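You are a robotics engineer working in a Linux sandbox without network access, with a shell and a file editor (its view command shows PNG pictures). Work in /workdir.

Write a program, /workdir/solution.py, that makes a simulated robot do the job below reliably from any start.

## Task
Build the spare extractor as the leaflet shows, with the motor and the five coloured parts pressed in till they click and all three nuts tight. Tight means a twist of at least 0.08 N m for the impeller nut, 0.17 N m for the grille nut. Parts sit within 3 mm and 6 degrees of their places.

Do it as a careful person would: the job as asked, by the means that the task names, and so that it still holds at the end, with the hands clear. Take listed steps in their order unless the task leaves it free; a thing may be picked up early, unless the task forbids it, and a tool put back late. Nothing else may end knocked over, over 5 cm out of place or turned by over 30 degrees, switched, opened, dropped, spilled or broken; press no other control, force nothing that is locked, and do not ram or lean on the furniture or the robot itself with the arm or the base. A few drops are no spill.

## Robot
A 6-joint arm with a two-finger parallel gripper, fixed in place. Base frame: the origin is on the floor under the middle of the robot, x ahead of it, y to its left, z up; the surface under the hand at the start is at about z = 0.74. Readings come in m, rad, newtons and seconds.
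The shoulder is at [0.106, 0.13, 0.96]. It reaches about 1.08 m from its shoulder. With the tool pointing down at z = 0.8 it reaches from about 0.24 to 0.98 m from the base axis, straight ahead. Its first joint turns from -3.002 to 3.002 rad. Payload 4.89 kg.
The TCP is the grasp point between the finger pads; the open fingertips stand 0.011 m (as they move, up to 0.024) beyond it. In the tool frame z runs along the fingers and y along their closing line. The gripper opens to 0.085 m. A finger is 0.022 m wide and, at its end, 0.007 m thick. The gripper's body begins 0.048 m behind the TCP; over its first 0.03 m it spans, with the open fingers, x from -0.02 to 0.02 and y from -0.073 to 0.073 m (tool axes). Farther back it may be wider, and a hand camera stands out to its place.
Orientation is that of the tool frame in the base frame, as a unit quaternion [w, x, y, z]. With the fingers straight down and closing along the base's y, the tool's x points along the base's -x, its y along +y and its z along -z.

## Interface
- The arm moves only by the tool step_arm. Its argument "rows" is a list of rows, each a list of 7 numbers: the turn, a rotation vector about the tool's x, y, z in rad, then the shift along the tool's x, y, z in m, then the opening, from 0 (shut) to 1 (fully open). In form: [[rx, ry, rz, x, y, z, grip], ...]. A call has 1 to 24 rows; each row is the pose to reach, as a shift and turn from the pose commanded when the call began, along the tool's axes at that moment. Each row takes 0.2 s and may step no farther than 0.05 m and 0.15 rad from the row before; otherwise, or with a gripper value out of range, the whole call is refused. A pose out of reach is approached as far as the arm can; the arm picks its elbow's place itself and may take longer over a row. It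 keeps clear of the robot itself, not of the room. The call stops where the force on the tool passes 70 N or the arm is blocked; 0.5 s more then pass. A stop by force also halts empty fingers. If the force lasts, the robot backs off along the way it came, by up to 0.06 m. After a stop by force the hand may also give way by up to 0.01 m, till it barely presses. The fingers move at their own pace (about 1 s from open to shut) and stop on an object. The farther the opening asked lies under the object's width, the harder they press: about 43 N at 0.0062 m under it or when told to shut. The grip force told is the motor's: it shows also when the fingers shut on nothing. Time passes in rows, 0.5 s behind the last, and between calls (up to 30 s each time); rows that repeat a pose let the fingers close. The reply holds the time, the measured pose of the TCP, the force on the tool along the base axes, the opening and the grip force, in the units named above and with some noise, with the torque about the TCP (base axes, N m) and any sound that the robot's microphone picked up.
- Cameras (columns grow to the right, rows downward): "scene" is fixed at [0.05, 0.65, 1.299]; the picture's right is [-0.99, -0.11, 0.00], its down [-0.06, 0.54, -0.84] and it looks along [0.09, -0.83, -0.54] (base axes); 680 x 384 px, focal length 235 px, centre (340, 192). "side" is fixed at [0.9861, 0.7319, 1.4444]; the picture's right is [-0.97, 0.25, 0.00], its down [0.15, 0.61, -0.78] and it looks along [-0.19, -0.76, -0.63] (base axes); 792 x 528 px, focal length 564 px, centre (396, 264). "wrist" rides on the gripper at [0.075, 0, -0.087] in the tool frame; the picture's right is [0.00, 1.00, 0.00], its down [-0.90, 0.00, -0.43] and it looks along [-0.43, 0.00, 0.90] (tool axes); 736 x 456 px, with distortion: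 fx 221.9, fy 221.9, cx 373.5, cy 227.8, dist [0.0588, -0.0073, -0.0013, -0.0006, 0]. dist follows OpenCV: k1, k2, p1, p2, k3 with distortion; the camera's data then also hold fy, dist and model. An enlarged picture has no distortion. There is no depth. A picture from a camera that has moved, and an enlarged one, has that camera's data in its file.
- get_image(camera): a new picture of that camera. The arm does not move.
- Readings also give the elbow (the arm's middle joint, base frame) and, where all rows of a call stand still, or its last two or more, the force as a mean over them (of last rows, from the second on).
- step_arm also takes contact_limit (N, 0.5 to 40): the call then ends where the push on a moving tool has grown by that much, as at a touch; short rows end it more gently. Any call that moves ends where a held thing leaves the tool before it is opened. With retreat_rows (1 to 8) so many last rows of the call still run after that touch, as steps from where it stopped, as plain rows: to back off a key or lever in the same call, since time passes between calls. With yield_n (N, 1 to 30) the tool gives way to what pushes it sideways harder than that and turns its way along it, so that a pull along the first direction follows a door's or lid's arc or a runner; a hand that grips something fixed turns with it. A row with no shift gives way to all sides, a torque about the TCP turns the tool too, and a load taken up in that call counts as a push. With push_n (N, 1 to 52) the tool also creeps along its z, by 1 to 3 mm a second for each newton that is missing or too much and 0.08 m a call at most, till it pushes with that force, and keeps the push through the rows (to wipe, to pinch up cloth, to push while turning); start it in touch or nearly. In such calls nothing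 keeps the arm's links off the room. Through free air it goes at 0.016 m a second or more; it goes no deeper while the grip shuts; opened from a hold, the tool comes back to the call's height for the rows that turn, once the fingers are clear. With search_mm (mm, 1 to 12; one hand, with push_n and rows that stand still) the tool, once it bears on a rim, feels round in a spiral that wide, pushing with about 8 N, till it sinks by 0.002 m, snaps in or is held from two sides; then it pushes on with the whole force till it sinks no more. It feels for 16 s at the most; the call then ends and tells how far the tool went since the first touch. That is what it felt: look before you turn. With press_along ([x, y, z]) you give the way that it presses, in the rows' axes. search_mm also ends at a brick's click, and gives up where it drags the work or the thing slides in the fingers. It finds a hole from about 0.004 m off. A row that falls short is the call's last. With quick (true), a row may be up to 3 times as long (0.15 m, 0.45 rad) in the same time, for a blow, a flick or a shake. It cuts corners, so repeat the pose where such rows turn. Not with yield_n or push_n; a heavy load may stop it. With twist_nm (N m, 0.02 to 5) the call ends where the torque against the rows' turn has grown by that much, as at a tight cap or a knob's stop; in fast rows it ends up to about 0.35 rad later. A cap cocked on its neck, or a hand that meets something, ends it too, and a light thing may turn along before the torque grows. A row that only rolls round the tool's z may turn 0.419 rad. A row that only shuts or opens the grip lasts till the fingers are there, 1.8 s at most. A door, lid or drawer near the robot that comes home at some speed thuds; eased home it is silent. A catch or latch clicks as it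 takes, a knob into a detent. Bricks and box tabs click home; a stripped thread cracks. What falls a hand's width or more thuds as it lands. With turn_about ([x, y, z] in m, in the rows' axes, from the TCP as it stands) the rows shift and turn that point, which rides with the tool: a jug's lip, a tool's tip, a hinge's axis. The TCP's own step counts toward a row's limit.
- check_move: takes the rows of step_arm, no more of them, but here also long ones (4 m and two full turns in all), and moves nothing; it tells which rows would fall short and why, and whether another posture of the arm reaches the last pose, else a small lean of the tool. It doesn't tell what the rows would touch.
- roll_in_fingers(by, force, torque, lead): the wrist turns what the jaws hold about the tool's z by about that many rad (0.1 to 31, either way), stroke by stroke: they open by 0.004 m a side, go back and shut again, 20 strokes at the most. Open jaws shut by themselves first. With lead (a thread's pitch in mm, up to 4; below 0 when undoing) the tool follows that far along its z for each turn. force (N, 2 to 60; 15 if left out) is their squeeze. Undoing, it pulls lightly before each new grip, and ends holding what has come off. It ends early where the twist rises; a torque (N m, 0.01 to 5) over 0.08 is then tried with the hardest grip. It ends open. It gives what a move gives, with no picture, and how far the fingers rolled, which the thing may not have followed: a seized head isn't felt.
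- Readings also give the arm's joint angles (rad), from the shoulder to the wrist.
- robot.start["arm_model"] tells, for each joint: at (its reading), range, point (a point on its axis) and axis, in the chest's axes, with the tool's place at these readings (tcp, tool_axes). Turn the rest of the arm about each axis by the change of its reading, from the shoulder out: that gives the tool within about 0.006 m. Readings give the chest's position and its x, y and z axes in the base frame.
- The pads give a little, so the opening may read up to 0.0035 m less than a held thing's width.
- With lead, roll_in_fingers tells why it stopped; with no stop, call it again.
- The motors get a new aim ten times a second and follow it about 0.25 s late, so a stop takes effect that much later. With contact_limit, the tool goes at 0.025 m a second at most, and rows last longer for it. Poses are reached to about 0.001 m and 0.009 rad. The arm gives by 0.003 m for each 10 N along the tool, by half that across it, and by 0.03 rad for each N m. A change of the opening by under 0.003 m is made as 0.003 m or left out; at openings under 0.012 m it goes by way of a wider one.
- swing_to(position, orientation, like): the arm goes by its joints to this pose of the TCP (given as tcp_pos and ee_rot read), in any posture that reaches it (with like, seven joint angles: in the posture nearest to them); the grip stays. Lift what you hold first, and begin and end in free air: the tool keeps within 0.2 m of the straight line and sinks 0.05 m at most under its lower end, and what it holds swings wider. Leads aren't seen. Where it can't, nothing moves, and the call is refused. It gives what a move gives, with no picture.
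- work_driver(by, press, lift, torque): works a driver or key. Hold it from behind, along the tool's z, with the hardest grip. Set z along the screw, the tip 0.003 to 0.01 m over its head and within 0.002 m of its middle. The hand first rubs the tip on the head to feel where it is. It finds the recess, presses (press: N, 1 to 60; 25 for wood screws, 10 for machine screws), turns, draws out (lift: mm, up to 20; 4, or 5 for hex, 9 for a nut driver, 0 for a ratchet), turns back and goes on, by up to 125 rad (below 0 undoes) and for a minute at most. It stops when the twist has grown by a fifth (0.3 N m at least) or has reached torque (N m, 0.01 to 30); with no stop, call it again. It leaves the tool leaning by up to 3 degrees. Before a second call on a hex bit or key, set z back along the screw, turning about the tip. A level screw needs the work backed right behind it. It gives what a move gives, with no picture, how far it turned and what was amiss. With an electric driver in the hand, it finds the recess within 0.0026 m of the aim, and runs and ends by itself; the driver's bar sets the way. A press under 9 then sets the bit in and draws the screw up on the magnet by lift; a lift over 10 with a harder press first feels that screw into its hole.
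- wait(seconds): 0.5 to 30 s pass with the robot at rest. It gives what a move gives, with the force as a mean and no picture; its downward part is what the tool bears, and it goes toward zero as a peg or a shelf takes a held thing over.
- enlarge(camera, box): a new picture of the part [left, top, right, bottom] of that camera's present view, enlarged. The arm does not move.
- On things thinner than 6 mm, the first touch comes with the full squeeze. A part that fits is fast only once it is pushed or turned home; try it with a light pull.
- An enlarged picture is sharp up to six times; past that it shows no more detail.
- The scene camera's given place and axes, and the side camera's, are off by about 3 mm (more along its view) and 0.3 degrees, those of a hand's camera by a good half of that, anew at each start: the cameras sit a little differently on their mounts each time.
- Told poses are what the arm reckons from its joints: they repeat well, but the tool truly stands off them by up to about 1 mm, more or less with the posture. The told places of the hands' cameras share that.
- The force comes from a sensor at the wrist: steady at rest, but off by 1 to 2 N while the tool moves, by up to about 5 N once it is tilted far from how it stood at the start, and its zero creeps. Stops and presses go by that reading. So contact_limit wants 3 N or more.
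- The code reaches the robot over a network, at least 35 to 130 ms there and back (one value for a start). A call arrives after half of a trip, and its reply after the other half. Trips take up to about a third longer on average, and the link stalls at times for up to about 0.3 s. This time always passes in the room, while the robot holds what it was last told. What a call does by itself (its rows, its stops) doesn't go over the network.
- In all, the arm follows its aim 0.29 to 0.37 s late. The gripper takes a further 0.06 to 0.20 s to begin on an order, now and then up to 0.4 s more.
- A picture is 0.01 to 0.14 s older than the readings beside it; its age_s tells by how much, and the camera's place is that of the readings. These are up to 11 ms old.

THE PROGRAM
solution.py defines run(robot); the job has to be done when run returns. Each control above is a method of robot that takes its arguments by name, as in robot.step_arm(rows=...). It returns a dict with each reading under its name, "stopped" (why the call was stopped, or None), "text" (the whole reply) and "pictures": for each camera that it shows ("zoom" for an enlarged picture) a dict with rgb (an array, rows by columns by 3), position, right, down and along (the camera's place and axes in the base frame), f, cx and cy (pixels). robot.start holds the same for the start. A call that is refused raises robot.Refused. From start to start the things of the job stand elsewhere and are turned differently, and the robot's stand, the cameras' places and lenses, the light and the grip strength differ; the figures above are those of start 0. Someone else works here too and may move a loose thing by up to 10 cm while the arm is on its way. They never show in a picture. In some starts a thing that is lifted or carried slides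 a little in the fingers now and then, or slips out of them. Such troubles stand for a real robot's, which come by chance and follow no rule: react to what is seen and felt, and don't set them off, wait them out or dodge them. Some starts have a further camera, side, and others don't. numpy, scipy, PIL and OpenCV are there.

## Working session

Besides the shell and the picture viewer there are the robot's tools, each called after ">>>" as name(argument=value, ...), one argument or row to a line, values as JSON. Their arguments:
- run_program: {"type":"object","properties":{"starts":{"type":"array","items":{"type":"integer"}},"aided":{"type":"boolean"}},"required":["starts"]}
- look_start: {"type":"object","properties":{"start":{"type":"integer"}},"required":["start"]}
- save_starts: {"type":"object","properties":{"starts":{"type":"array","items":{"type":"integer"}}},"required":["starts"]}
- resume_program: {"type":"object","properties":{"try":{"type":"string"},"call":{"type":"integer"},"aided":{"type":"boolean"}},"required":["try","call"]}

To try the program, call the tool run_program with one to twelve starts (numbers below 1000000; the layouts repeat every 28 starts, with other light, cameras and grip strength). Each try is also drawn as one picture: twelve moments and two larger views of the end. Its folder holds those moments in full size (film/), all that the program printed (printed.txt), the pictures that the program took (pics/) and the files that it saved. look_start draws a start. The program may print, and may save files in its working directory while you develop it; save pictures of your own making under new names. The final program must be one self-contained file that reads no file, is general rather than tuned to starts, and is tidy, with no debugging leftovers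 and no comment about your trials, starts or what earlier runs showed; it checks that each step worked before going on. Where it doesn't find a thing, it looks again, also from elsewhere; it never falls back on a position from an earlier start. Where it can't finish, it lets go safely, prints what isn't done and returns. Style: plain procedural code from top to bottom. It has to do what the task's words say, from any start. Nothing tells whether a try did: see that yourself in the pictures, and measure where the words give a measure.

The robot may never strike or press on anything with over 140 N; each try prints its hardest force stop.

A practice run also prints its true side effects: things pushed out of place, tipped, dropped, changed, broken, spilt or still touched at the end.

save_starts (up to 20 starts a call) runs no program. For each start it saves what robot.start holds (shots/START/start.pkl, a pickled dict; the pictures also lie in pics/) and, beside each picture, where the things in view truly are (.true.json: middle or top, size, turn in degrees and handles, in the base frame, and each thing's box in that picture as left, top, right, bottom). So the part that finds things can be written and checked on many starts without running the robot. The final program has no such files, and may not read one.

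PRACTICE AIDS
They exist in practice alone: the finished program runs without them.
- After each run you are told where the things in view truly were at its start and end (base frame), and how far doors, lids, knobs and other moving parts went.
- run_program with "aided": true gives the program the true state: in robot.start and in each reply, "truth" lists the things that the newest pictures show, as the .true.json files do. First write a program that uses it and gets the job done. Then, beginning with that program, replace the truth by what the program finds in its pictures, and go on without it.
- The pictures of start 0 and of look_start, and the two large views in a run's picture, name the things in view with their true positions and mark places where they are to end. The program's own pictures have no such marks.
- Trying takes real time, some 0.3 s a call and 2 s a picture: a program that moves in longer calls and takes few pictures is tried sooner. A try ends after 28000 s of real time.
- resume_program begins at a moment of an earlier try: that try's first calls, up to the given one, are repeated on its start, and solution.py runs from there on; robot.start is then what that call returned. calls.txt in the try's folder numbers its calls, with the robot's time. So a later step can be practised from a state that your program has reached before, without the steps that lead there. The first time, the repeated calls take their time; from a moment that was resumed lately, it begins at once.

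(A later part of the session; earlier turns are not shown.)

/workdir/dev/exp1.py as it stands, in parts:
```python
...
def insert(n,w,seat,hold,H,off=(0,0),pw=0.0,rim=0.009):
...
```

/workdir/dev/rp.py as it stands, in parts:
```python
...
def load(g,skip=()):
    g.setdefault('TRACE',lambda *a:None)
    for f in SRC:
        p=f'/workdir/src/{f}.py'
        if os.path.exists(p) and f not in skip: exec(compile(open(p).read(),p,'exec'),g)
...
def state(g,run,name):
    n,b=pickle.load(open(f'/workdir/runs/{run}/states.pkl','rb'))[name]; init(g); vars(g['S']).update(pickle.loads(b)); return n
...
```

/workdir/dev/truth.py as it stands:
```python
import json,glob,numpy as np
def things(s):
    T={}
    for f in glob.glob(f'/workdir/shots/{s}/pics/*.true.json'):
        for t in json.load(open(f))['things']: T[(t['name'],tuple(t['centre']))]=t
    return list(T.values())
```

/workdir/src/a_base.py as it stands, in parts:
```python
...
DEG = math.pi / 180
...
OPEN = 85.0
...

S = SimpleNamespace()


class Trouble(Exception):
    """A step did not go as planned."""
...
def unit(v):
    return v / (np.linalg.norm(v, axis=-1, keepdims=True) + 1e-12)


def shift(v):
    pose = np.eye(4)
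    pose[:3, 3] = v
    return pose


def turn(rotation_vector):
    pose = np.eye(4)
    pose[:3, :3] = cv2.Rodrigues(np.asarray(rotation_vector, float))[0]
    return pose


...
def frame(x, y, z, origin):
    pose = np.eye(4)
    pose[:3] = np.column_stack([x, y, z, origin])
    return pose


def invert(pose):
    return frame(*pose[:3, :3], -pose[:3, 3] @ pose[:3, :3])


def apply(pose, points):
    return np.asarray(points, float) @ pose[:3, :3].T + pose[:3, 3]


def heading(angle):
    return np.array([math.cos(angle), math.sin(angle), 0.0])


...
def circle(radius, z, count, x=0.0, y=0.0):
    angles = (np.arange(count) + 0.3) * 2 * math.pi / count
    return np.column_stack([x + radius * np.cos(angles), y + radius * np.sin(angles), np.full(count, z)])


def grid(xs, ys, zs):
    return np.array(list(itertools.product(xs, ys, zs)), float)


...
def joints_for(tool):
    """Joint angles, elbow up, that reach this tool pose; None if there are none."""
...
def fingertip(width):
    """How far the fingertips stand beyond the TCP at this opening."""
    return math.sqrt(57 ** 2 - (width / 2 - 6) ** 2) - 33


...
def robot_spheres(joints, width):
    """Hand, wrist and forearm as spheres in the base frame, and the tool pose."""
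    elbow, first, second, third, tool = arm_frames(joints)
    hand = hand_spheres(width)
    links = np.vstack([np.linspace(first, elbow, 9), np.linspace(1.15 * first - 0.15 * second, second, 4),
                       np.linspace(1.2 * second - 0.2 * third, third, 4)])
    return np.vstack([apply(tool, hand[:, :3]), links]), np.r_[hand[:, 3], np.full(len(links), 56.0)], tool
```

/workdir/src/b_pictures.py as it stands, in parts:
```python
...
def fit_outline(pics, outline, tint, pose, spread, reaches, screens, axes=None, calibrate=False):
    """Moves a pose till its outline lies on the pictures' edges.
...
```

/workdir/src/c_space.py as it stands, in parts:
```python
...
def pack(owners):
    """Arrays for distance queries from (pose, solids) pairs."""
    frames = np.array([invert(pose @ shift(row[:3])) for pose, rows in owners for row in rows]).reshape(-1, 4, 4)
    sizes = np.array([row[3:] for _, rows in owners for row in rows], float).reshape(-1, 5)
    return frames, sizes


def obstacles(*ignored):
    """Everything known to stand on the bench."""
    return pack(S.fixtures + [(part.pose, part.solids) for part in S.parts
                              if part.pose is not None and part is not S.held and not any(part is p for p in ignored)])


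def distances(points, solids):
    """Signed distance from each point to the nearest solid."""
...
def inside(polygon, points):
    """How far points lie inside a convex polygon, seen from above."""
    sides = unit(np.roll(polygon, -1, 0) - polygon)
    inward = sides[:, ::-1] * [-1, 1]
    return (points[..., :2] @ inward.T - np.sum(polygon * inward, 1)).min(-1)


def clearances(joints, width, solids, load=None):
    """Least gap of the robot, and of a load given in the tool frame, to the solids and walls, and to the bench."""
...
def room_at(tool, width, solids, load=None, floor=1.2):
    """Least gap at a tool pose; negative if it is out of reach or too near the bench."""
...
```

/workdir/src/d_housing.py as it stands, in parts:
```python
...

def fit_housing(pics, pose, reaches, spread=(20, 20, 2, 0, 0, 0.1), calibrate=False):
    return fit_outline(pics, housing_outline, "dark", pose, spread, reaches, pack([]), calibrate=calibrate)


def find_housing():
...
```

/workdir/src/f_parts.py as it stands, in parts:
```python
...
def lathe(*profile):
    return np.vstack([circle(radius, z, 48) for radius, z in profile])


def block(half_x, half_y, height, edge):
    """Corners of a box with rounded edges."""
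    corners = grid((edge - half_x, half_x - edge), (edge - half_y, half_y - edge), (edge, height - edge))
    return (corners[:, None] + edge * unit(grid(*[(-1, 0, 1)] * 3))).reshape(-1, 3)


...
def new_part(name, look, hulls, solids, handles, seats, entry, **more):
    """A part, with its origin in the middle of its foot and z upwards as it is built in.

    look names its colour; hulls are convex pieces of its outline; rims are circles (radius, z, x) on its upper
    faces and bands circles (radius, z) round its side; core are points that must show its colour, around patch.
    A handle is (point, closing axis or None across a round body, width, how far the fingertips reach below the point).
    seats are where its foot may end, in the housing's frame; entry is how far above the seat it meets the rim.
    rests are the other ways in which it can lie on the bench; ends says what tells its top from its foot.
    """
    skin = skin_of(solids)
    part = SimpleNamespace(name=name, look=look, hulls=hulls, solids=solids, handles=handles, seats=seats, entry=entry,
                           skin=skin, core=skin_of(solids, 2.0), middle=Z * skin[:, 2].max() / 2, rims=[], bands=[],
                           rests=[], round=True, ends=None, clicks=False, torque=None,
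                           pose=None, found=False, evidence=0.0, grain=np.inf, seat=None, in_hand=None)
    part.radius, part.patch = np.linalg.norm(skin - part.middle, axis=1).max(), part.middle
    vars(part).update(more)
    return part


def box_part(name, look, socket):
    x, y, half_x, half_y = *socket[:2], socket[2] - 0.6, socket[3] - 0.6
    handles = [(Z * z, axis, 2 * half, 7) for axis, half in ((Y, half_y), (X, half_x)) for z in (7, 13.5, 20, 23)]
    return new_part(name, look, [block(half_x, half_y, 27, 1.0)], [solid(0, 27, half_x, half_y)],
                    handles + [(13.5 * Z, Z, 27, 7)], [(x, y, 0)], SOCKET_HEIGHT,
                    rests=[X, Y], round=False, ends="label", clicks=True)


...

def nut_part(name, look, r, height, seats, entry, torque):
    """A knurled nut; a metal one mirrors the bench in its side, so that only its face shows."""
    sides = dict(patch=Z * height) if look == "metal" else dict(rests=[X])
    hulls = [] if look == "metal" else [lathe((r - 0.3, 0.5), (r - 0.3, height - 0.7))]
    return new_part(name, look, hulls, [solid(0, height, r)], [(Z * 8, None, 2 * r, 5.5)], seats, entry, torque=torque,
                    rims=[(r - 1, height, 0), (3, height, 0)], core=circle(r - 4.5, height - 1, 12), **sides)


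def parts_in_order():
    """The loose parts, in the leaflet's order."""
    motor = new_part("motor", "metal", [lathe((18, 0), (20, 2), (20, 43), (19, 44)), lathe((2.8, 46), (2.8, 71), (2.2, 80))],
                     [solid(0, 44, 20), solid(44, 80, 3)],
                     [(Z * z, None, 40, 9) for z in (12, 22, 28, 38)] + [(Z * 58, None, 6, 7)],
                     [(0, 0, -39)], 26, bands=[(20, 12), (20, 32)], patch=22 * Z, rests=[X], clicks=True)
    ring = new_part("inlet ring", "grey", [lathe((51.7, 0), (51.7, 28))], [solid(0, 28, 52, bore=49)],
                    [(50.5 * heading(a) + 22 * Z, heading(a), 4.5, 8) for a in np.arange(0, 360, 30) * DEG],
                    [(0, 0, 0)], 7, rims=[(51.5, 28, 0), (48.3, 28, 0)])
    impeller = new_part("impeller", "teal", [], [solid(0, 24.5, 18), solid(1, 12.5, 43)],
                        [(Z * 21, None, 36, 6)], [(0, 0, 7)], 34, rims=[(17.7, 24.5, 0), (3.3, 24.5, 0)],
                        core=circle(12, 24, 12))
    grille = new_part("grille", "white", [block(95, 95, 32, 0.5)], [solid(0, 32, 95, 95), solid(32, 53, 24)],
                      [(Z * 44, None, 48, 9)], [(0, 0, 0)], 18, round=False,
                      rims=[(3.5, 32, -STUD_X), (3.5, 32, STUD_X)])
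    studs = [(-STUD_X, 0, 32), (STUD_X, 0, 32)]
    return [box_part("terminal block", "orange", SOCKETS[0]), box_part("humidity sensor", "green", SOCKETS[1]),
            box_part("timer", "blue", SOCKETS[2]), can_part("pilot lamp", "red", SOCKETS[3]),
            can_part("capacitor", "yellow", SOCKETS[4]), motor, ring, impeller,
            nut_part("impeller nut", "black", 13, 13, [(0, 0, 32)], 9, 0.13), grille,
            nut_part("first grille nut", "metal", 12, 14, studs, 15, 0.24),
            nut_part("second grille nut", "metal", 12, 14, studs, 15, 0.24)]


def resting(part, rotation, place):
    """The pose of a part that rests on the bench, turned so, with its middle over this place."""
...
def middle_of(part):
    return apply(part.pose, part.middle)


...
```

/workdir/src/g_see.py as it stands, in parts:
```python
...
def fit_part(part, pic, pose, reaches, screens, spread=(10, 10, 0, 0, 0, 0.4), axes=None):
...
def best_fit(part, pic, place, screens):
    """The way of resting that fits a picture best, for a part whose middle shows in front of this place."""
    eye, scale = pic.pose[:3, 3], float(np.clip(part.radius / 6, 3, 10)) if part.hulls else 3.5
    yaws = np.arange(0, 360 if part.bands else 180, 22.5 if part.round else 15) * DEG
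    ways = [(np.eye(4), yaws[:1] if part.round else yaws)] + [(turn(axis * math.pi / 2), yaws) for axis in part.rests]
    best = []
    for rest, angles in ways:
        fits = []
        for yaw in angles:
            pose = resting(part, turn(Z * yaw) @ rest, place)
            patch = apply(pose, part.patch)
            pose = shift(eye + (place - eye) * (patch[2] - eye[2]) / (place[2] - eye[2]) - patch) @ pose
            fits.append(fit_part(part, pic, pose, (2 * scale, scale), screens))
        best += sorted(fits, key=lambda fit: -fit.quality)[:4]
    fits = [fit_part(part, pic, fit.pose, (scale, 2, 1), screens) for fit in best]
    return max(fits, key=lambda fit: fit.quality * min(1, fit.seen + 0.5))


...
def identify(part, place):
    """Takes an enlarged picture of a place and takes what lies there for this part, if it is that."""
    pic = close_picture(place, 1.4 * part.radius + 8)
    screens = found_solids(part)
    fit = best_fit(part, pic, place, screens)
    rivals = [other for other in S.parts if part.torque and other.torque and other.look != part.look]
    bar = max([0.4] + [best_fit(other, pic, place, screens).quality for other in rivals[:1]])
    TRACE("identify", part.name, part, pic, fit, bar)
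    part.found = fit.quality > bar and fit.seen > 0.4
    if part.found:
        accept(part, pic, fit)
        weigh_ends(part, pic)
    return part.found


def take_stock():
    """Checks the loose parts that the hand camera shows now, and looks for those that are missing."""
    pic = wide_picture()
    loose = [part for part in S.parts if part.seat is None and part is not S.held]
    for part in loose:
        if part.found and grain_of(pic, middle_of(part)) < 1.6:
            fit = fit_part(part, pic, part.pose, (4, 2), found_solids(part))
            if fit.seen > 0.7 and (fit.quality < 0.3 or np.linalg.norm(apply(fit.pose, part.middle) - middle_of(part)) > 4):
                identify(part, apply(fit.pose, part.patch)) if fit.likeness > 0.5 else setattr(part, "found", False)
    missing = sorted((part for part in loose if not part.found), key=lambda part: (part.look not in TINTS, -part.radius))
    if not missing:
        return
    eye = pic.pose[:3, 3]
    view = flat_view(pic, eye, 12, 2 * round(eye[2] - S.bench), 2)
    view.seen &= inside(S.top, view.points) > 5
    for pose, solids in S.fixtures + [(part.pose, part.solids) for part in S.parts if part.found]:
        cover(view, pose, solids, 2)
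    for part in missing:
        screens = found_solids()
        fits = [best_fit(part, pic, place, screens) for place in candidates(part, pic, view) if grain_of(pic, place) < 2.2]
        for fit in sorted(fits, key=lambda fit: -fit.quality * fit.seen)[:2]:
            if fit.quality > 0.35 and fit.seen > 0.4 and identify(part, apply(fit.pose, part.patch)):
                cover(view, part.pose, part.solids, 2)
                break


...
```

View /workdir/start0/pics/000_side.png

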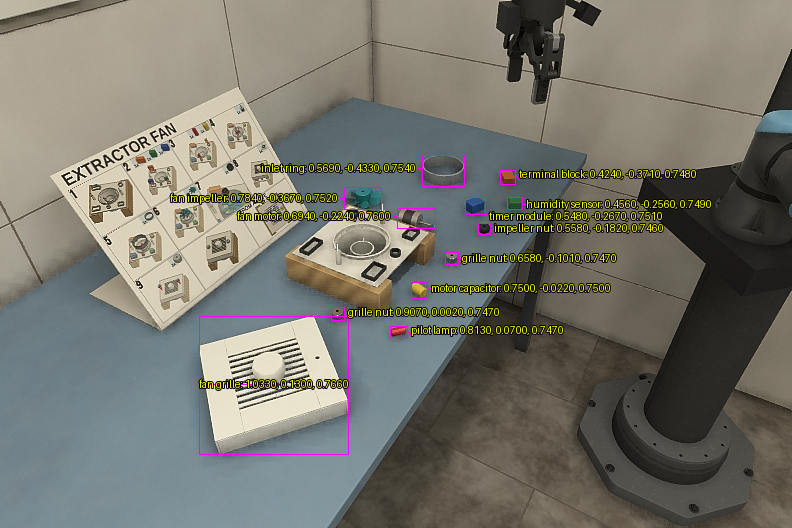

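```bash
cd /workdir; ls shots | tr '\n' ' '; python - <<'E'
import sys; sys.path.insert(0,'dev')
from truth import things
import numpy as np, collections
for t in things(0): print(t)
C=collections.defaultdict(collections.Counter)
for s in range(28):
    for t in things(s):
        C[t['name']][(round(t['centre'][2]*1000), t.get('lies') or t.get('tipped') or '')]+=1
for k,v in C.items(): print(k,dict(v))
E
```

```text
0 1 10 11 12 13 14 15 16 17 18 19 2 20 21 22 23 24 25 26 27 3 4 5 6 7 8 9 {'name': 'inlet ring', 'centre': [0.569, -0.433, 0.754], 'size': [0.104, 0.104, 0.028], 'yaw': -34.0, 'tilt': 0, 'foot_top_z': [0.74, 0.768], 'box': [254, 156, 275, 169]}
{'name': 'fan impeller', 'centre': [0.784, -0.367, 0.752], 'size': [0.085, 0.086, 0.025], 'yaw': -121.0, 'tilt': 0, 'foot_top_z': [0.74, 0.765], 'box': [210, 162, 228, 171]}
{'name': 'fan grille', 'centre': [1.033, 0.13, 0.766], 'size': [0.19, 0.19, 0.053], 'yaw': -173.0, 'tilt': 0, 'foot_top_z': [0.74, 0.793], 'box': [11, 205, 125, 249]}
{'name': 'timer module', 'centre': [0.548, -0.267, 0.751], 'size': [0.036, 0.022, 0.027], 'yaw': 18.0, 'tilt': 90, 'foot_top_z': [0.74, 0.762], 'box': [251, 174, 260, 182]}
{'name': 'humidity sensor', 'centre': [0.456, -0.256, 0.749], 'size': [0.026, 0.018, 0.027], 'yaw': 76.0, 'tilt': 90, 'foot_top_z': [0.74, 0.758], 'box': [270, 177, 278, 184]}
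{'name': 'terminal block', 'centre': [0.424, -0.371, 0.748], 'size': [0.04, 0.016, 0.027], 'yaw': 82.0, 'tilt': 90, 'foot_top_z': [0.74, 0.756], 'box': [284, 166, 292, 173]}
{'name': 'motor capacitor', 'centre': [0.75, -0.022, 0.75], 'size': [0.02, 0.02, 0.027], 'yaw': -153.0, 'tilt': 90, 'foot_top_z': [0.738, 0.761], 'box': [177, 202, 184, 210]}
{'name': 'pilot lamp', 'centre': [0.813, 0.07, 0.747], 'size': [0.014, 0.014, 0.027], 'yaw': 94.0, 'tilt': 90, 'foot_top_z': [0.739, 0.755], 'box': [143, 218, 152, 222]}
{'name': 'fan motor', 'centre': [0.694, -0.224, 0.76], 'size': [0.04, 0.04, 0.08], 'yaw': 50.0, 'tilt': 90, 'foot_top_z': [0.737, 0.782], 'box': [213, 172, 226, 183]}
{'name': 'impeller nut', 'centre': [0.558, -0.182, 0.746], 'size': [0.026, 0.026, 0.013], 'yaw': -45.0, 'tilt': 0, 'foot_top_z': [0.74, 0.753]}
{'name': 'grille nut', 'centre': [0.658, -0.101, 0.747], 'size': [0.024, 0.024, 0.014], 'yaw': -101.0, 'tilt': 0, 'foot_top_z': [0.74, 0.754]}
{'name': 'grille nut', 'centre': [0.907, 0.002, 0.747], 'size': [0.024, 0.024, 0.014], 'yaw': -106.0, 'tilt': 0, 'foot_top_z': [0.74, 0.754], 'box': [135, 204, 143, 210]}
inlet ring {(754, ''): 28}
fan impeller {(752, ''): 28}
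fan grille {(766, ''): 28}
timer module {(751, ''): 28}
humidity sensor {(749, ''): 28}
terminal block {(748, ''): 28}
motor capacitor {(750, ''): 28}
pilot lamp {(747, ''): 28}
fan motor {(760, ''): 28}
impeller nut {(746, ''): 27}
grille nut {(747, ''): 56}
```

```bash
cd /workdir; python - <<'E'
import re
def sub(f,a,b,n=1):
    s=open(f).read(); assert s.count(a)>=1,(f,a); open(f,'w').write(s.replace(a,b) if n==0 else s.replace(a,b,n))
f='src/f_parts.py'
sub(f,'[block(half_x, half_y, 27, 1.0)]','[block(half_x - 0.1, half_y - 0.1, 26.8, 1.3) + 0.1 * Z]')
sub(f,'rims=[(17.7, 24.5, 0), (3.3, 24.5, 0)]','rims=[(18, 24.7, 0), (3.1, 24.7, 0)]')
sub(f,'rims=[(r - 1, height, 0), (3, height, 0)], core=circle(r - 4.5, height - 1, 12), **sides)','rims=[(face, height, 0), (2.9, height, 0)], core=circle(r - 4.5, height - 1, 12), bar=0.5, **sides)')
sub(f,'def nut_part(name, look, r, height,','def nut_part(name, look, r, face, height,')
sub(f,'"black", 13, 13,','"black", 13, 12.25, 13,')
sub(f,'"metal", 12, 14,','"metal", 12, 11, 14,',0)
sub(f,'''    motor = new_part("motor", "metal", [lathe((18, 0), (20, 2), (20, 43), (19, 44)), lathe((2.8, 46), (2.8, 71), (2.2, 80))],
''','''    motor = new_part("motor", "metal",
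                     [lathe((18, 0), (19.85, 2), (19.85, 42.7), (19, 43.7)), lathe((2.6, 46), (2.6, 71), (2.2, 80))],
''')
sub(f,'bands=[(20, 12), (20, 32)], patch=22 * Z, rests=[X], clicks=True)','bands=[(19.85, 12.2), (19.85, 31.9)], patch=22 * Z, rests=[X], clicks=True, bar=0.3)')
sub(f,'ends=None, clicks=False, torque=None,','ends=None, clicks=False, torque=None, bar=0.45,')
sub(f,'''says what tells its top from its foot.
''','''says what tells its top from its foot.
    bar is the least quality of a fit that counts as the part.
''')
f='src/g_see.py'
sub(f,'bar = max([0.4] + [','bar = max([part.bar] + [')
sub(f,'if fit.quality > 0.35 and fit.seen > 0.4 and identify','if fit.quality > 0.7 * part.bar and fit.seen > 0.4 and identify')
sub(f,'''            if fit.seen > 0.7 and (fit.quality < 0.3 or np.linalg.norm(apply(fit.pose, part.middle) - middle_of(part)) > 4):
                identify(part, apply(fit.pose, part.patch)) if fit.likeness > 0.5 else setattr(part, "found", False)
''','''            moved = np.linalg.norm(apply(fit.pose, part.middle) - middle_of(part))
            if fit.seen > 0.7 and (fit.quality < 0.65 * part.bar or moved > 4):
                part.found = fit.likeness > 0.5 and identify(part, apply(fit.pose, part.patch))
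''')
sub(f,'''    ways = [(np.eye(4), yaws[:1] if part.round else yaws)] + [(turn(axis * math.pi / 2), yaws) for axis in part.rests]
    best = []
    for rest, angles in ways:
        fits = []
        for yaw in angles:
            pose = resting(part, turn(Z * yaw) @ rest, place)
            patch = apply(pose, part.patch)
            pose = shift(eye + (place - eye) * (patch[2] - eye[2]) / (place[2] - eye[2]) - patch) @ pose
            fits.append(fit_part(part, pic, pose, (2 * scale, scale), screens))
''','''    ways = [[turn(Z * yaw) @ turn(axis * math.pi / 2) for yaw in yaws] for axis in [0 * Z] + part.rests]
    if part.round:
        ways[0] = [shift(offset) for offset in (0 * Z, *circle(part.radius / 4, 0, 6))]
    best = []
    for starts in ways:
        fits = []
        for start in starts:
            pose = resting(part, start, place)
            patch = apply(pose, part.patch)
            pose = shift(eye + (place - eye) * (patch[2] - eye[2]) / (place[2] - eye[2]) - patch + start[:3, 3]) @ pose
            fits.append(fit_part(part, pic, pose, (2 * scale, scale), screens))
''')
f='src/d_housing.py'
sub(f,'''def fit_housing(pics, pose, reaches, spread=(20, 20, 2, 0, 0, 0.1), calibrate=False):
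    return fit_outline(pics, housing_outline, "dark", pose, spread, reaches, pack([]), calibrate=calibrate)
''','''def fit_housing(pics, pose, reaches, spread=(20, 20, 2, 0, 0, 0.1), calibrate=False):
    screens = pack([(part.pose, part.solids) for part in S.parts if part.found])
    return fit_outline(pics, housing_outline, "dark", pose, spread, reaches, screens, calibrate=calibrate)
''')
E
cat runs/016*/printed.txt 2>/dev/null | head -5; ls runs | tail -30; python - <<'E'
import pickle,glob
# look at the roll_in_fingers replies recorded earlier
for f in sorted(glob.glob('/workdir/runs/01[2-5]*/printed.txt')):
    t=open(f).read()
    i=t.find('roll')
    print(f,len(t)); 
    if i>=0: print(t[i-100:i+900])
E
```

```text
rough [ 802.01 -232.68  799.77] [   0.02   -0.01 -135.05]
fine [ 800.71 -233.22  799.84] [   0.45   -0.08 -135.05] 0.781010423550036 0.6927083333333334 lens [-0.51  0.25 -0.58] [ 0.55  0.5  -1.01]
calls 47 pictures 28 robot time None cpu 2
rough [ 498.5  -631.77  799.23] [   0.01   -0.02 -179.9 ]
fine [ 500.31 -629.99  797.56] [ -0.03  -0.21 179.98] 0.8314304296717326 0.7145833333333333 lens [-0.54  1.55  2.4 ] [-1.33  0.52  2.18]
010_start10
011_start10
012_start10
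013_start10
014_start10
015_start10
016_start1
016_start22
016_start24
016_start3
016_start4
016_start9
017_start1
017_start10
017_start16
017_start22
017_start24
017_start3
017_start4
017_start9
018_start3
018_start9
019_start1
019_start11
019_start14
019_start15
019_start20
019_start5
019_start8
019_start9
/workdir/runs/012_start10/printed.txt 5565
/workdir/runs/013_start10/printed.txt 3199
se now lies on the row's line, as far along as the tool got"]
dz [0.5        0.         6.53145751]
roll t 700.0 p [0.5297, 0.2005, 0.8645] F [0.5, 0.4, 0.3] T [-0.06, 0.07, 0.0] w 0.0384 0.0 e [-0.5  0.4  1.4] [ 0.     0.004 -0.   ] ['mean force: [0.53, 0.45, 0.1]', 'fingers rolled: 6.283', 'strokes: 4']
dz [0.         0.4        7.93145751]
{'name': 'impeller nut', 'centre': [0.53, 0.2, 0.842], 'size': [0.026, 0.026, 0.013], 'yaw': 44.0, 'tilt': 0, 'foot_top_z': [0.836, 0.849]}
roll t 729.8 p [0.5302, 0.2006, 0.8636] F [0.5, 0.8, 0.1] T [-0.1, 0.06, 0.01] w 0.0384 0.1 e [0.  0.5 0.5] [0.    0.006 0.006] ['mean force: [0.55, 0.55, 0.21]', 'fingers rolled: 6.283', 'strokes: 4']
dz [0.5        0.5        7.03145751]
{'name': 'impeller nut', 'centre': [0.53, 0.2, 0.841], 'size': [0.026, 0.026, 0.013], 'yaw': 45.0, 'tilt': 0, 'foot_top_z': [0.835, 0.848]}
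roll t 759.6 p [0.5302, 0.2008, 0.8631] F [0.6, 0.9, 0.3] T [-0.13, 0.07, 0.0] w 0.0384 0.0 e [0.  0.7 0. ] [-0.012  0.016 -0.   ] ['me
/workdir/runs/014_start10/printed.txt 4394

/workdir/runs/015_start10/printed.txt 2920
```

```bash
cd /workdir; cat runs/013_start10/printed.txt | cut -c1-420 | tail -14; echo; cat runs/015_start10/printed.txt | cut -c1-420; grep -n roll runs/015_start10/calls.txt | tail -8
```

```text
dz [0.5        0.5        7.03145751]
{'name': 'impeller nut', 'centre': [0.53, 0.2, 0.841], 'size': [0.026, 0.026, 0.013], 'yaw': 45.0, 'tilt': 0, 'foot_top_z': [0.835, 0.848]}
roll t 759.6 p [0.5302, 0.2008, 0.8631] F [0.6, 0.9, 0.3] T [-0.13, 0.07, 0.0] w 0.0384 0.0 e [0.  0.7 0. ] [-0.012  0.016 -0.   ] ['mean force: [0.47, 0.67, 0.35]', 'fingers rolled: 6.283', 'strokes: 4']
dz [0.5        0.7        6.53145751]
{'name': 'impeller nut', 'centre': [0.53, 0.2, 0.841], 'size': [0.026, 0.026, 0.013], 'yaw': 44.0, 'tilt': 0, 'foot_top_z': [0.834, 0.847]}
roll t 790.0 p [0.5307, 0.201, 0.8625] F [0.7, 0.5, 0.0] T [-0.07, 0.1, 0.0] w 0.0384 0.0 e [ 0.5  0.9 -0.6] [-0.018  0.016  0.004] ['mean force: [0.7, 0.37, 0.01]', 'fingers rolled: 6.283', 'strokes: 4']
dz [1.         0.9        5.93145751]
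{'name': 'impeller nut', 'centre': [0.53, 0.2, 0.84], 'size': [0.026, 0.026, 0.013], 'yaw': 44.0, 'tilt': 0, 'foot_top_z': [0.833, 0.846]}
roll t 821.0 p [0.5302, 0.201, 0.862] F [0.5, 0.6, 0.1] T [-0.1, 0.06, 0.0] w 0.0384 0.0 e [ 0.   0.9 -1.1] [-0.024  0.016  0.002] ['mean force: [0.49, 0.39, 0.02]', 'fingers rolled: 6.283', 'strokes: 4']
dz [0.5        0.9        5.43145751]
{'name': 'impeller nut', 'centre': [0.53, 0.2, 0.839], 'size': [0.026, 0.026, 0.013], 'yaw': 44.0, 'tilt': 0, 'foot_top_z': [0.832, 0.845]}
roll t 850.7 p [0.53, 0.2014, 0.8618] F [0.4, 0.4, 0.0] T [-0.08, 0.07, 0.01] w 0.0384 0.2 e [-0.2  1.3 -1.3] [-0.04   0.014  0.002] ['mean force: [0.38, 0.29, -0.31]', 'fingers rolled: 6.283', 'strokes: 4']
dz [0.3        1.3        5.23145751]
{'name': 'impeller nut', 'centre': [0.53, 0.2, 0.838], 'size': [0.026, 0.026, 0.013], 'yaw': 44.0, 'tilt': 0, 'foot_top_z': [0.832, 0.845]}

roll t 1142.2 p [0.5299, 0.2764, 0.8585] F [0.7, 0.8, 0.1] T [-0.13, 0.1, -0.01] w 0.0353 0.0 e [ 0.6  0.6 -1. ] [ 0.003  -0.0162  0.0044] ['mean force: [0.73, 0.79, -0.06]', 'fingers rolled: 15.708', 'strokes: 6']
dz [0.2        0.3        1.81666912]
[([0.53, 0.124, 0.841], -164.0), ([0.53, 0.276, 0.839], -175.0)]
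roll t 1179.2 p [0.5301, 0.2764, 0.8588] F [0.3, 1.0, -0.2] T [-0.15, 0.05, 0.0] w 0.0353 0.1 e [ 1.2 -0.4  0.2] [-0.0134  0.0118  2.5343] ['mean force: [0.4, 0.71, -0.1]', 'fingers rolled: 3.526', 'strokes: 4', 'stopped: the twist at the wrist rose to the torque asked for']
dz [0.4        0.3        2.11666912]
[([0.53, 0.124, 0.841], -164.0), ([0.53, 0.276, 0.839], -31.0)]
roll0.17 t 1191.4 p [0.5302, 0.2763, 0.8589] F [0.5, 0.3, -0.3] T [-0.06, 0.08, -0.01] w 0.0353 0.0 e [ 1.3 -0.5  0.3] [-0.0118  0.0093  2.4718] ['mean force: [0.74, 0.33, -0.25]', 'fingers rolled: 0.0', 'strokes: 2', 'stopped: the twist at the wrist rose to the torque asked for']
[([0.53, 0.124, 0.841], -164.0), ([0.53, 0.276, 0.839], -35.0)]
roll0.22 t 1203.1 p [0.5302, 0.2763, 0.859] F [0.8, 0.5, -0.4] T [-0.08, 0.11, -0.01] w 0.0353 0.1 e [ 1.3 -0.5  0.4] [-0.0116  0.0093  2.4517] ['mean force: [0.58, 0.73, -0.37]', 'fingers rolled: 0.0', 'strokes: 2', 'stopped: the twist at the wrist rose to the torque asked for']
[([0.53, 0.124, 0.841], -164.0), ([0.53, 0.276, 0.839], -37.0)]
roll0.27 t 1215.5 p [0.5303, 0.2762, 0.8591] F [0.3, 1.2, 0.0] T [-0.19, 0.05, -0.01] w 0.0353 0.0 e [ 1.4 -0.6  0.5] [-0.0121  0.0059  2.3416] ['mean force: [0.32, 1.16, -0.11]', 'fingers rolled: 0.0', 'strokes: 2', 'stopped: the twist at the wrist rose to the torque asked for']
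[([0.53, 0.124, 0.841], -164.0), ([0.53, 0.276, 0.839], -42.0)]
roll0.33 t 1228.0 p [0.5304, 0.2762, 0.8592] F [1.0, 0.5, -0.1] T [-0.08, 0.15, 0.0] w 0.0353 0.0 e [ 1.5 -0.6  0.6] [-0.0093  0.0069  2.2716] ['mean force: [0.97, 0.37, -0.15]', 'fingers rolled: 0.0', 'strokes: 2', 'stopped: the twist at the wrist rose to the torque asked for']
[([0.53, 0.124, 0.841], -164.0), ([0.53, 0.276, 0.839], -44.0)]
roll0.4 t 1237.8 p [0.5294, 0.2756, 0.859] F [0.7, 0.9, 0.1] T [-0.13, 0.11, 0.0] w 0.0357 0.1 e [ 0.5 -1.2  0.4] [ 1.000e-04 -1.000e-03  2.733e-01] ['mean force: [0.68, 0.88, -0.07]', 'fingers rolled: 2.007', 'strokes: 2']
[([0.53, 0.124, 0.841], -164.0), ([0.53, 0.276, 0.839], -45.0)]
roll0.5 t 1270.0 p [0.5297, 0.2763, 0.8593] F [0.7, 0.9, -0.3] T [-0.14, 0.11, -0.01] w 0.0357 0.0 e [ 0.8 -0.5  0.7] [0.0071 0.0027 0.3859] ['mean force: [0.94, 0.95, -0.19]', 'fingers rolled: 2.007', 'strokes: 3']
[([0.53, 0.124, 0.841], -164.0), ([0.53, 0.276, 0.839], -46.0)]
roll0.7 t 1292.4 p [0.5296, 0.2762, 0.8594] F [0.4, 1.3, 0.0] T [-0.2, 0.08, 0.0] w 0.0357 0.0 e [ 0.7 -0.6  0.8] [0.0077 0.0057 0.5143] ['mean force: [0.45, 1.14, -0.17]', 'fingers rolled: 2.007', 'strokes: 3']
[([0.53, 0.124, 0.841], -164.0), ([0.53, 0.276, 0.839], -47.0)]
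607:607 1179.2 s roll_in_fingers
609:609 1191.4 s roll_in_fingers
611:611 1203.1 s roll_in_fingers
613:613 1215.5 s roll_in_fingers
615:615 1228.0 s roll_in_fingers
617:617 1237.8 s roll_in_fingers
619:619 1270.0 s roll_in_fingers
621:621 1292.4 s roll_in_fingers
```

```bash
cd /workdir; python - <<'E'
def sub(f,a,b,n=1):
    s=open(f).read(); assert s.count(a)>=1,(f,a); open(f,'w').write(s.replace(a,b) if n==0 else s.replace(a,b,n))
sub('src/c_space.py','''def obstacles(*ignored):
    """Everything known to stand on the bench."""
    return pack(S.fixtures + [(part.pose, part.solids) for part in S.parts
                              if part.pose is not None and part is not S.held and not any(part is p for p in ignored)])
''','''def obstacles(*ignored, more=()):
    """Everything known to stand on the bench."""
    parts = [part for part in S.parts if part.pose is not None and not any(part is p for p in (*ignored, S.held))]
    return pack([*S.fixtures, *more, *((part.pose, part.solids) for part in parts)])
''')
E
cat > src/h_plan.py <<'E'


# ---------------------------------------------------------------- planning how to move a part

def grasps(part, pose, tilts):
    """Tool poses and widths by which a part can be held, the handiest first."""
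    options = []
    for point, axis, width, dip in part.handles:
        centre = apply(pose, point)
        if axis is not None:
            closings = [pose[:3, :3] @ axis]
        elif abs(pose[2, 2]) > 0.7:
            closings = [heading(angle) for angle in np.arange(0, 180, 15) * DEG]
        else:
            closings = [np.cross(pose[:3, 2], Z)]
        for closing, sense, tilt in itertools.product([c for c in closings if abs(c[2]) < 0.3], (1, -1), tilts):
            y = sense * unit(closing * [1, 1, 0])
            z = apply(turn(y * tilt * DEG), -Z)
            x = np.cross(y, z)
            tip = centre + 11 * np.clip(2 * x[2], -1, 1) * x
            tip[2] = max(S.bench + 2, centre[2] - dip) + 11 * abs(x[2])
            tool = frame(x, y, z, tip - fingertip(width) * z)
            joints = joints_for(tool)
            if joints is not None:
                askew = np.linalg.norm(point - part.patch) + 25 * max(0, -x[2])
                options.append((abs(tilt) + askew + 0.1 * width + 2 * abs(joints[5]), tool, width))
    return [option[1:] for option in sorted(options, key=lambda option: option[0])]


def way_out(tool, width, solids, margin, load=None):
    """A free straight shift from a pose to one that is well clear of everything; None if there is none."""
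    if load is not None:
        margin = min(margin, clearances(joints_for(tool), width, solids, load)[0] - 0.2)
    inward = math.atan2(*(S.base - tool[:3, 3])[1::-1])
    slanted = [unit(Z + lean * heading(inward + a * DEG)) for lean in (0.45, 1.2, 2.5) for a in (0, 45, -45, 90, -90, 135, -135, 180)]
    for direction in [Z, -tool[:3, 2], *slanted]:
        for length in range(4, 150, 4):
            room = room_at(shift(direction * length) @ tool, width, solids, load)
            if room < max(margin, -0.5):
                break
            if room >= 15 and length * direction[2] >= 30:
                return direction * length
    return None


def station(part, pose, tool, width, gap, margin, lift=0.0):
    """How the hand comes to and leaves a part at this pose, empty and, from lift above it, loaded; or None."""
    opening, above = min(OPEN, width + 2 * gap), shift(Z * lift) @ tool
    if joints_for(tool) is None or joints_for(above) is None:
        return None
    others, with_part = obstacles(part), obstacles(part, more=[(pose, part.solids)])
    if (min(room_at(at, w, others) for at in (tool, above) for w in (width, opening)) < margin
            or room_at(tool, opening, with_part) < min(margin, 1)):
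        return None
    empty = way_out(tool, opening, with_part, min(margin, 1))
    if empty is None:
        return None
    loaded = way_out(above, width, others, margin, apply(invert(above) @ shift(Z * lift) @ pose, part.skin))
    if loaded is None:
        return None
    return SimpleNamespace(pose=pose, tool=tool, width=width, opening=opening, empty=empty, loaded=loaded, seat=None)


def by_effort(poses, in_hand, joints):
    """Those poses of a held part that the arm reaches, the ones nearest to a posture first."""
    options = []
    for pose in poses:
        there = joints_for(pose @ invert(in_hand))
        if there is not None:
            options.append((abs(there - joints).sum() + 1.5 * abs(there[5]), pose))
    return [pose for _, pose in sorted(options, key=lambda option: option[0])]


def seat_station(part, tool, in_hand, width):
    """Where a part that is held so can be set into the housing; None if it can't."""
    for seat in part.seats:
        if any(other.seat == seat and other.look == part.look for other in S.parts):
            continue
        yaws = np.arange(0, 360, 15 if part.round else 180) * DEG
        poses = [S.housing @ shift(seat) @ turn(Z * yaw) for yaw in yaws]
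        for pose in by_effort(poses, in_hand, joints_for(tool)):
            if joints_for(shift(unit((pose[:3, 3] - S.base) * [1, 1, 0]) * 8) @ pose @ invert(in_hand)) is not None:
                stop = station(part, pose, pose @ invert(in_hand), width, 4, 1.8, part.entry + 4)
                if stop:
                    stop.seat = seat
                    return stop
    return None


def free_spots(part, near):
    """Open places on the bench within easy reach."""
    line = np.arange(-860, 861, 20.0)
    points = grid(line, line, [0]) + [*S.base[:2], S.bench + 15]
    radius = np.linalg.norm((points - S.base)[:, :2], axis=1)
    useful = (radius > 400) & (radius < 860) & (inside(S.top, points) > 45 + 0.8 * part.radius)
    points, radius = points[useful], radius[useful]
    room = distances(points, obstacles(part)) - part.radius
    cost = 0.08 * np.linalg.norm(points - near, axis=1) + 0.3 * np.maximum(0, abs(radius - 600) - 80) - np.minimum(room, 90)
    cost[room < 15] = np.inf
    spots = []
    while len(spots) < 5 and len(cost) and cost.min() < np.inf:
        spots.append(points[cost.argmin()])
        cost[np.linalg.norm(points - spots[-1], axis=1) < 60] = np.inf
    return spots


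def bench_stations(part, tool, in_hand, width, spots, up):
    """Where a part that is held so can be set down with its top upwards (1), sideways (0) or downwards (-1)."""
    pose = tool @ in_hand
    for angle in (0, math.pi / 2, -math.pi / 2):
        turned = turn(unit(tool[:3, 1] * [1, 1, 0]) * angle) @ pose
        steepest = turned[:3, np.argmax(abs(turned[2, :3]))]
        level = np.cross(steepest * np.sign(steepest[2]), Z) if up or not part.round else np.cross(turned[:3, 2], turned[:3, 2] * [1, 1, 0])
        turned = turn(unit(level) * math.asin(min(1.0, np.linalg.norm(level)))) @ turned
        if abs(turned[2, 2] - up) > 0.1 or (turned @ invert(in_hand))[2, 2] > -0.45:
            continue
        for spot in spots:
            poses = [resting(part, turn(Z * yaw) @ turned, spot) for yaw in np.arange(0, 360, 30) * DEG]
            for goal in by_effort(poses, in_hand, joints_for(tool)):
                stop = station(part, goal, goal @ invert(in_hand), width, 7, 6)
                if stop:
                    yield stop


def plan_move(part, pose, gap, margin, relocate=False):
    """A grasp and a goal that bring a part nearer to its seat; None if there are none with this much room.

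    An upright part goes to its seat, a lying one is stood up and one that is upside down is laid down.
    With relocate the part is only carried to a place from which that can be done.
    """
    up = round(pose[2, 2])
    if relocate:
        tilts = (0, 15, -15, 30, -30, 42, -42, 50, -50, 57, -57)
    elif up < 1:
        tilts = (48, -48, 42, -42, 54, -54)
    else:
        tilts = (0,) if part.torque else (0, 12, -12, 20, -20, 28, -28)
    spots = free_spots(part, pose[:3, 3]) if relocate or up < 1 else []
    attempts = 0
    for tool, width in grasps(part, pose, tilts):
        if room_at(tool, width + 2 * gap, obstacles(part)) < margin:
            continue
        in_hand = invert(tool) @ pose
        if up == 1 and not relocate:
            goals = filter(None, [seat_station(part, tool, in_hand, width)])
        else:
            goals = bench_stations(part, tool, in_hand, width, spots, up if relocate else up + 1)
        start = None
        for goal in itertools.islice(goals, 6):
            start = start or station(part, pose, tool, width, gap, margin)
            if not start:
                break
            if goal.seat or plan_move(part, goal.pose, *ROOMS[0]):
                return start, goal
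            attempts += 1
            if attempts > 12:
                return None
    return None


def choose_move(part):
    """The roomiest way to bring a part on from where it is."""
    for (gap, margin), relocate in itertools.product(ROOMS, (False, True)):
        move = plan_move(part, part.pose, gap, margin, relocate)
        if move:
            return move
    raise Trouble(f"there is no room to take the {part.name}")
E
python - <<'E'
s=open('/workdir/src/a_base.py').read()
s=s.replace('''S = SimpleNamespace()
''','''# Gap between a pad and the part before the jaws shut, and least distance of the hand from other things.
ROOMS = [(7, 5), (4, 2.5), (2.2, 1), (1.5, 0.3)]

S = SimpleNamespace()
''')
open('/workdir/src/a_base.py','w').write(s)
E
cat > dev/plan_test.py <<'E'
import sys,time; sys.path.insert(0,'/workdir/dev'); import rp, numpy as np
g={}; rp.load(g); globals().update(g)
for run in sys.argv[1:]:
    rp.state(g,run,'inspected'); old=S.parts; S.parts=parts_in_order()
    for a,b in zip(S.parts,old): a.pose,a.found=b.pose,b.found
    out=[]
    for part in S.parts:
        if part.pose is None: continue
        t=time.time(); txt=part.look[:3]+':'
        for k in range(5):
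            try: a,b=choose_move(part)
            except Trouble as e: txt+=' FAIL'; break
            tilt=lambda T: round(np.degrees(np.arccos(-T[2,2]))*(1 if T[2,0]>=0 else -1))
            txt+=f" [{tilt(a.tool)}>{tilt(b.tool)} g{(a.opening-a.width)/2:.0f}]"
            part.pose=b.pose
            if b.seat: part.seat=b.seat; break
        out.append(txt+(f' {time.time()-t:.0f}s' if time.time()-t>2 else ''))
    print(run,' '.join(out))
E
python dev/plan_test.py 019_start{1,5,8,9,11,14,15,20} 018_start3
```

```text
019_start1 ora: [42>-48 g7] [0>0 g7] gre: [42>-48 g7] [0>0 g7] blu: [0>0 g7] [42>-48 g7] [0>0 g7] red: [0>0 g7] [42>-48 g7] [0>0 g7] 4s yel: [0>0 g7] [42>-48 g7] [0>0 g7] 4s met: FAIL gre: [0>0 g7] tea: [0>0 g7] bla: [0>0 g7] whi: [30>30 g7] [0>0 g7] met: [0>0 g7] met: [15>15 g7] [0>0 g7]
019_start5 ora: [0>0 g7] [42>-48 g7] [20>20 g7] gre: [0>0 g7] [42>-48 g7] [0>0 g7] blu: [42>-48 g7] [0>0 g7] red: [42>-48 g7] [0>0 g7] 3s yel: [30>30 g7] [42>-48 g7] [0>0 g7] 4s met: [0>0 g7] [42>-48 g7] [12>12 g7] 10s gre: [0>0 g7] tea: [0>0 g7] bla: [0>0 g7] whi: FAIL met: [0>0 g7] met: [0>0 g7]
019_start8 ora: [42>-48 g7] [0>0 g7] gre: [57>57 g7] [42>-48 g7] [0>0 g7] blu: [42>-48 g7] [0>0 g7] red: [-15>-15 g4] [42>-48 g7] [0>0 g7] 4s yel: [0>0 g7] [42>-48 g7] [0>0 g7] 4s met: [42>-48 g7] [0>0 g7] 8s gre: [0>0 g7] bla: [0>0 g7] whi: [20>20 g7] met: [0>0 g7] met: [0>0 g7]
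019_start9 ora: [0>0 g7] [42>-48 g7] [12>12 g7] gre: [42>-48 g7] [0>0 g7] blu: [42>-48 g7] [0>0 g7] red: [42>-48 g7] [0>0 g7] 3s yel: [0>0 g7] [42>-48 g7] [0>0 g7] 4s met: FAIL gre: [0>0 g7] tea: [0>0 g7] bla: [0>0 g7] whi: [30>30 g7] [0>0 g7] met: [15>15 g7] [0>0 g7] met: [0>0 g7]
019_start11 ora: [42>-48 g7] [0>0 g7] gre: [15>15 g7] [42>-48 g7] [0>0 g7] blu: [42>-48 g7] [0>0 g7] red: [15>15 g7] [42>-48 g7] [0>0 g7] 4s yel: [0>0 g7] [42>-48 g7] [0>0 g7] 4s met: [42>-48 g7] [0>0 g7] 9s gre: [0>0 g7] tea: [0>0 g7] bla: [0>0 g7] whi: [42>42 g7] [0>0 g7] met: [0>0 g7] met: [0>0 g7]
019_start14 ora: [15>15 g7] [42>-48 g7] [12>12 g7] gre: [42>-48 g7] [0>0 g7] blu: [0>0 g7] [42>-48 g7] [0>0 g7] red: [42>-48 g7] [0>0 g7] 3s yel: [42>-48 g7] [0>0 g7] 3s met: [0>0 g7] [42>-48 g7] [0>0 g7] 13s gre: [0>0 g7] tea: [0>0 g7] bla: [0>0 g7] whi: [42>42 g7] [0>0 g7] met: [0>0 g7] met: [0>0 g7]
019_start15 ora: [0>0 g7] [42>-48 g7] [0>0 g7] gre: [42>-48 g7] [0>0 g7] blu: [15>15 g4] [42>-48 g7] [0>0 g7] red: [0>0 g7] [42>-48 g7] [0>0 g7] 4s yel: [50>50 g2] [42>-48 g7] [0>0 g7] 4s met: [42>-48 g7] [0>0 g7] 9s gre: [0>0 g7] tea: [0>0 g7] bla: [0>0 g7] whi: [0>0 g7] met: [0>0 g7] met: [0>0 g7]
019_start20 ora: [0>0 g7] [42>-48 g7] [0>0 g7] gre: [42>-48 g7] [0>0 g7] blu: [0>0 g7] [42>-48 g7] [0>0 g7] red: [0>0 g7] [42>-48 g7] [0>0 g7] 4s yel: [15>15 g7] [42>-48 g7] [0>0 g7] 4s met: [42>-48 g7] [0>0 g7] 9s gre: [0>0 g7] tea: [0>0 g7] bla: [0>0 g7] whi: [0>0 g7] met: [0>0 g7] met: [57>57 g4] [0>0 g7]
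018_start3 ora: [0>0 g7] [42>-48 g7] [0>0 g7] gre: [15>15 g2] [42>-48 g7] [0>0 g7] blu: [0>0 g7] [42>-48 g7] [0>0 g7] red: [0>0 g7] [42>-48 g7] [0>0 g7] 4s yel: [0>0 g7] [42>-48 g7] [0>0 g7] 4s met: [0>0 g7] [42>-48 g7] [0>0 g7] 13s gre: [0>0 g7] tea: [0>0 g7] bla: [0>0 g7] whi: [12>12 g7] met: [0>0 g7] met: [0>0 g7]
```

```bash
cd /workdir; ls src; cat > /tmp/t1.py <<'E'
import sys,time; sys.path.insert(0,'/workdir/dev'); import rp, numpy as np
np.set_printoptions(precision=1,suppress=True,linewidth=160)
g={}; rp.load(g); globals().update(g)
for run,i in (('019_start1',5),('019_start9',5),('019_start5',9)):
    rp.state(g,run,'inspected'); old=S.parts; S.parts=parts_in_order()
    for k,(a,b) in enumerate(zip(S.parts,old)): a.pose,a.found=(b.pose,b.found) if k>=i else (S.housing@shift(a.seats[0]),True)
    part=S.parts[i]; L=invert(S.housing)@part.pose
    print(run,part.name,'foot',L[:3,3],'axis',L[:3,2],'r',np.linalg.norm((middle_of(part)-S.base)[:2]),'base in housing',apply(invert(S.housing),S.base))
    print(' leaflet',[ (invert(S.housing)@p)[:3,3] for p,_ in S.fixtures[1:2]])
    G=grasps(part,part.pose,(0, 15, -15, 30, -30, 42, -42, 50, -50, 57, -57,64,-64))
    R=[(room_at(t,w+3,obstacles(part)),room_at(t,w+3,obstacles(part,more=[(part.pose,part.solids)])),clearances(joints_for(t),w+3,obstacles(part))[1],round(np.degrees(np.arccos(-t[2,2]))*np.sign(t[2,0])),w,(invert(part.pose)@t)[2,3]) for t,w in G]
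    print(len(G)); print(np.array(sorted(R,reverse=True)[:7]))
    for r,(t,w) in zip(R,G):
        if r[0]>0.3:
            print('  ',r[3],w,'station',bool(station(part,part.pose,t,w,1.5,0.3)), 'goals',len(list(itertools.islice(bench_stations(part,t,invert(t)@part.pose,w,free_spots(part,part.pose[:3,3]),round(part.pose[2,2])),2))))
E
python /tmp/t1.py
```

```text
a_base.py
b_pictures.py
c_space.py
d_housing.py
debug.py
e_bench.py
f_parts.py
g_see.py
h_plan.py
x_collect.py
019_start1 motor foot [124.6 -16.2 -39. ] axis [ 0.1 -1.   0. ] r 672.9553606168449 base in housing [ 359.5 -688.5  160.9]
 leaflet [array([  3.1, 212.2, -59.2])]
35
[[ -0.3  -2.1  12.9 -15.    6.   58.7]
 [ -3.   -3.   12.9   0.    6.   58. ]
 [ -4.   -5.1  12.9 -30.    6.   60.4]
 [ -4.5  -4.5  12.9  15.    6.   57.3]
 [ -4.7  -4.7  12.9  30.    6.   55.6]
 [ -9.8  -9.8  11.3 -30.   40.   39.6]
 [-10.1 -10.1  11.4   0.   40.   38. ]]
019_start9 motor foot [-43.1 132.8 -39. ] axis [ 0.9 -0.3  0. ] r 929.5623827872795 base in housing [ 458.8 -686.1  161.1]
 leaflet [array([ -8.7, 208.8, -58.8])]
62
[[ -1.   -1.   -1.5 -57.   40.   50.7]
 [ -1.   -1.   -1.5 -57.   40.   40.7]
 [ -1.   -1.   -1.5 -57.   40.   34.7]
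 [ -1.   -1.   -1.5 -57.   40.   24.7]
 [ -1.   -1.   -3.3  64.   40.   53.2]
 [ -1.   -1.   -4.2  64.   40.   43.2]
 [ -1.   -1.   -4.7  64.   40.   37.2]]
019_start5 grille foot [-278.6   70.1  -59. ] axis [-0. -0.  1.] r 1068.7238703016487 base in housing [ 361.  -786.1  160.6]
 leaflet [array([ 26.3, 225.7, -59.5])]
19
[[ -1.   -1.   -2.2  64.   48.   54.1]
 [ -1.   -1.   -2.2 -64.   48.   54.1]
 [ -1.   -1.   -2.5  64.   48.   54.1]
 [ -1.   -1.   -2.5 -64.   48.   54.1]
 [ -1.   -1.   -3.5 -64.   48.   54.1]
 [ -3.8  -3.8  35.3  50.   48.   57. ]
 [ -3.8  -3.8  35.3 -50.   48.   57. ]]
```

```bash
cd /workdir; sed -i 's/for z in (12, 22, 28, 38)\] + \[(Z \* 58, None, 6, 7)\]/for z in (12, 22, 28, 38)] + [(Z * 22, Z, 44, -7.5)]/' src/f_parts.py; cat > /tmp/t2.py <<'E'
import sys,time; sys.path.insert(0,'/workdir/dev'); import rp, numpy as np
np.set_printoptions(precision=0,suppress=True,linewidth=160)
g={}; rp.load(g); globals().update(g)
run,i='019_start5',9
rp.state(g,run,'inspected'); old=S.parts; S.parts=parts_in_order()
for k,(a,b) in enumerate(zip(S.parts,old)): a.pose,a.found=(b.pose,b.found) if k>=i else (S.housing@shift(a.seats[0]),True)
part=S.parts[i]
G=grasps(part,part.pose,range(30,66,3))
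for t,w in G:
    j=joints_for(t); p,r,_=robot_spheres(j,w+8); d=distances(p,obstacles(part))-r; k=d.argmin()
    print(round(np.degrees(np.arccos(-t[2,2]))), round(np.degrees(np.arctan2(t[1,2],t[0,2]))), 'gap',round(d[k],1),'sphere',k-len(p),apply(invert(S.housing),p[k]),'q3',round(j[2],2),'self',round(room_at(t,w+8,pack([(part.pose,part.solids)])),1))
E
python /tmp/t2.py | sort -k4 -n -r | head -14
```

```text
45 0 gap 14.2 sphere -8 [ 19. -52. 101.] q3 0.22 self 4.0
48 0 gap 4.6 sphere -8 [ 24. -56.  88.] q3 0.31 self 4.0
51 0 gap -8.3 sphere -17 [ 11. -69.  74.] q3 0.37 self 3.9
51 15 gap -10.8 sphere -8 [ 63. -33.  80.] q3 0.18 self 3.9
54 -30 gap -19.5 sphere -8 [-62. -96.  60.] q3 0.14 self 3.9
54 15 gap -20.4 sphere -4 [ -68. -107.   51.] q3 0.24 self 3.9
54 0 gap -21.4 sphere -17 [ 15. -72.  60.] q3 0.41 self 3.9
57 -30 gap -29.0 sphere -8 [ -62. -100.   46.] q3 0.18 self 3.8
57 15 gap -30.4 sphere -7 [ 27. -56.  51.] q3 0.27 self 3.8
60 -30 gap -33.1 sphere -8 [ -63. -103.   32.] q3 0.19 self 3.8
57 0 gap -34.8 sphere -7 [ -9. -88.  46.] q3 0.43 self 3.8
63 -30 gap -35.6 sphere -8 [ -63. -106.   17.] q3 0.17 self 3.7
60 15 gap -43.0 sphere -6 [-15. -76.  37.] q3 0.28 self 3.8
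60 0 gap -46.1 sphere -7 [ -5. -90.  32.] q3 0.45 self 3.8
```

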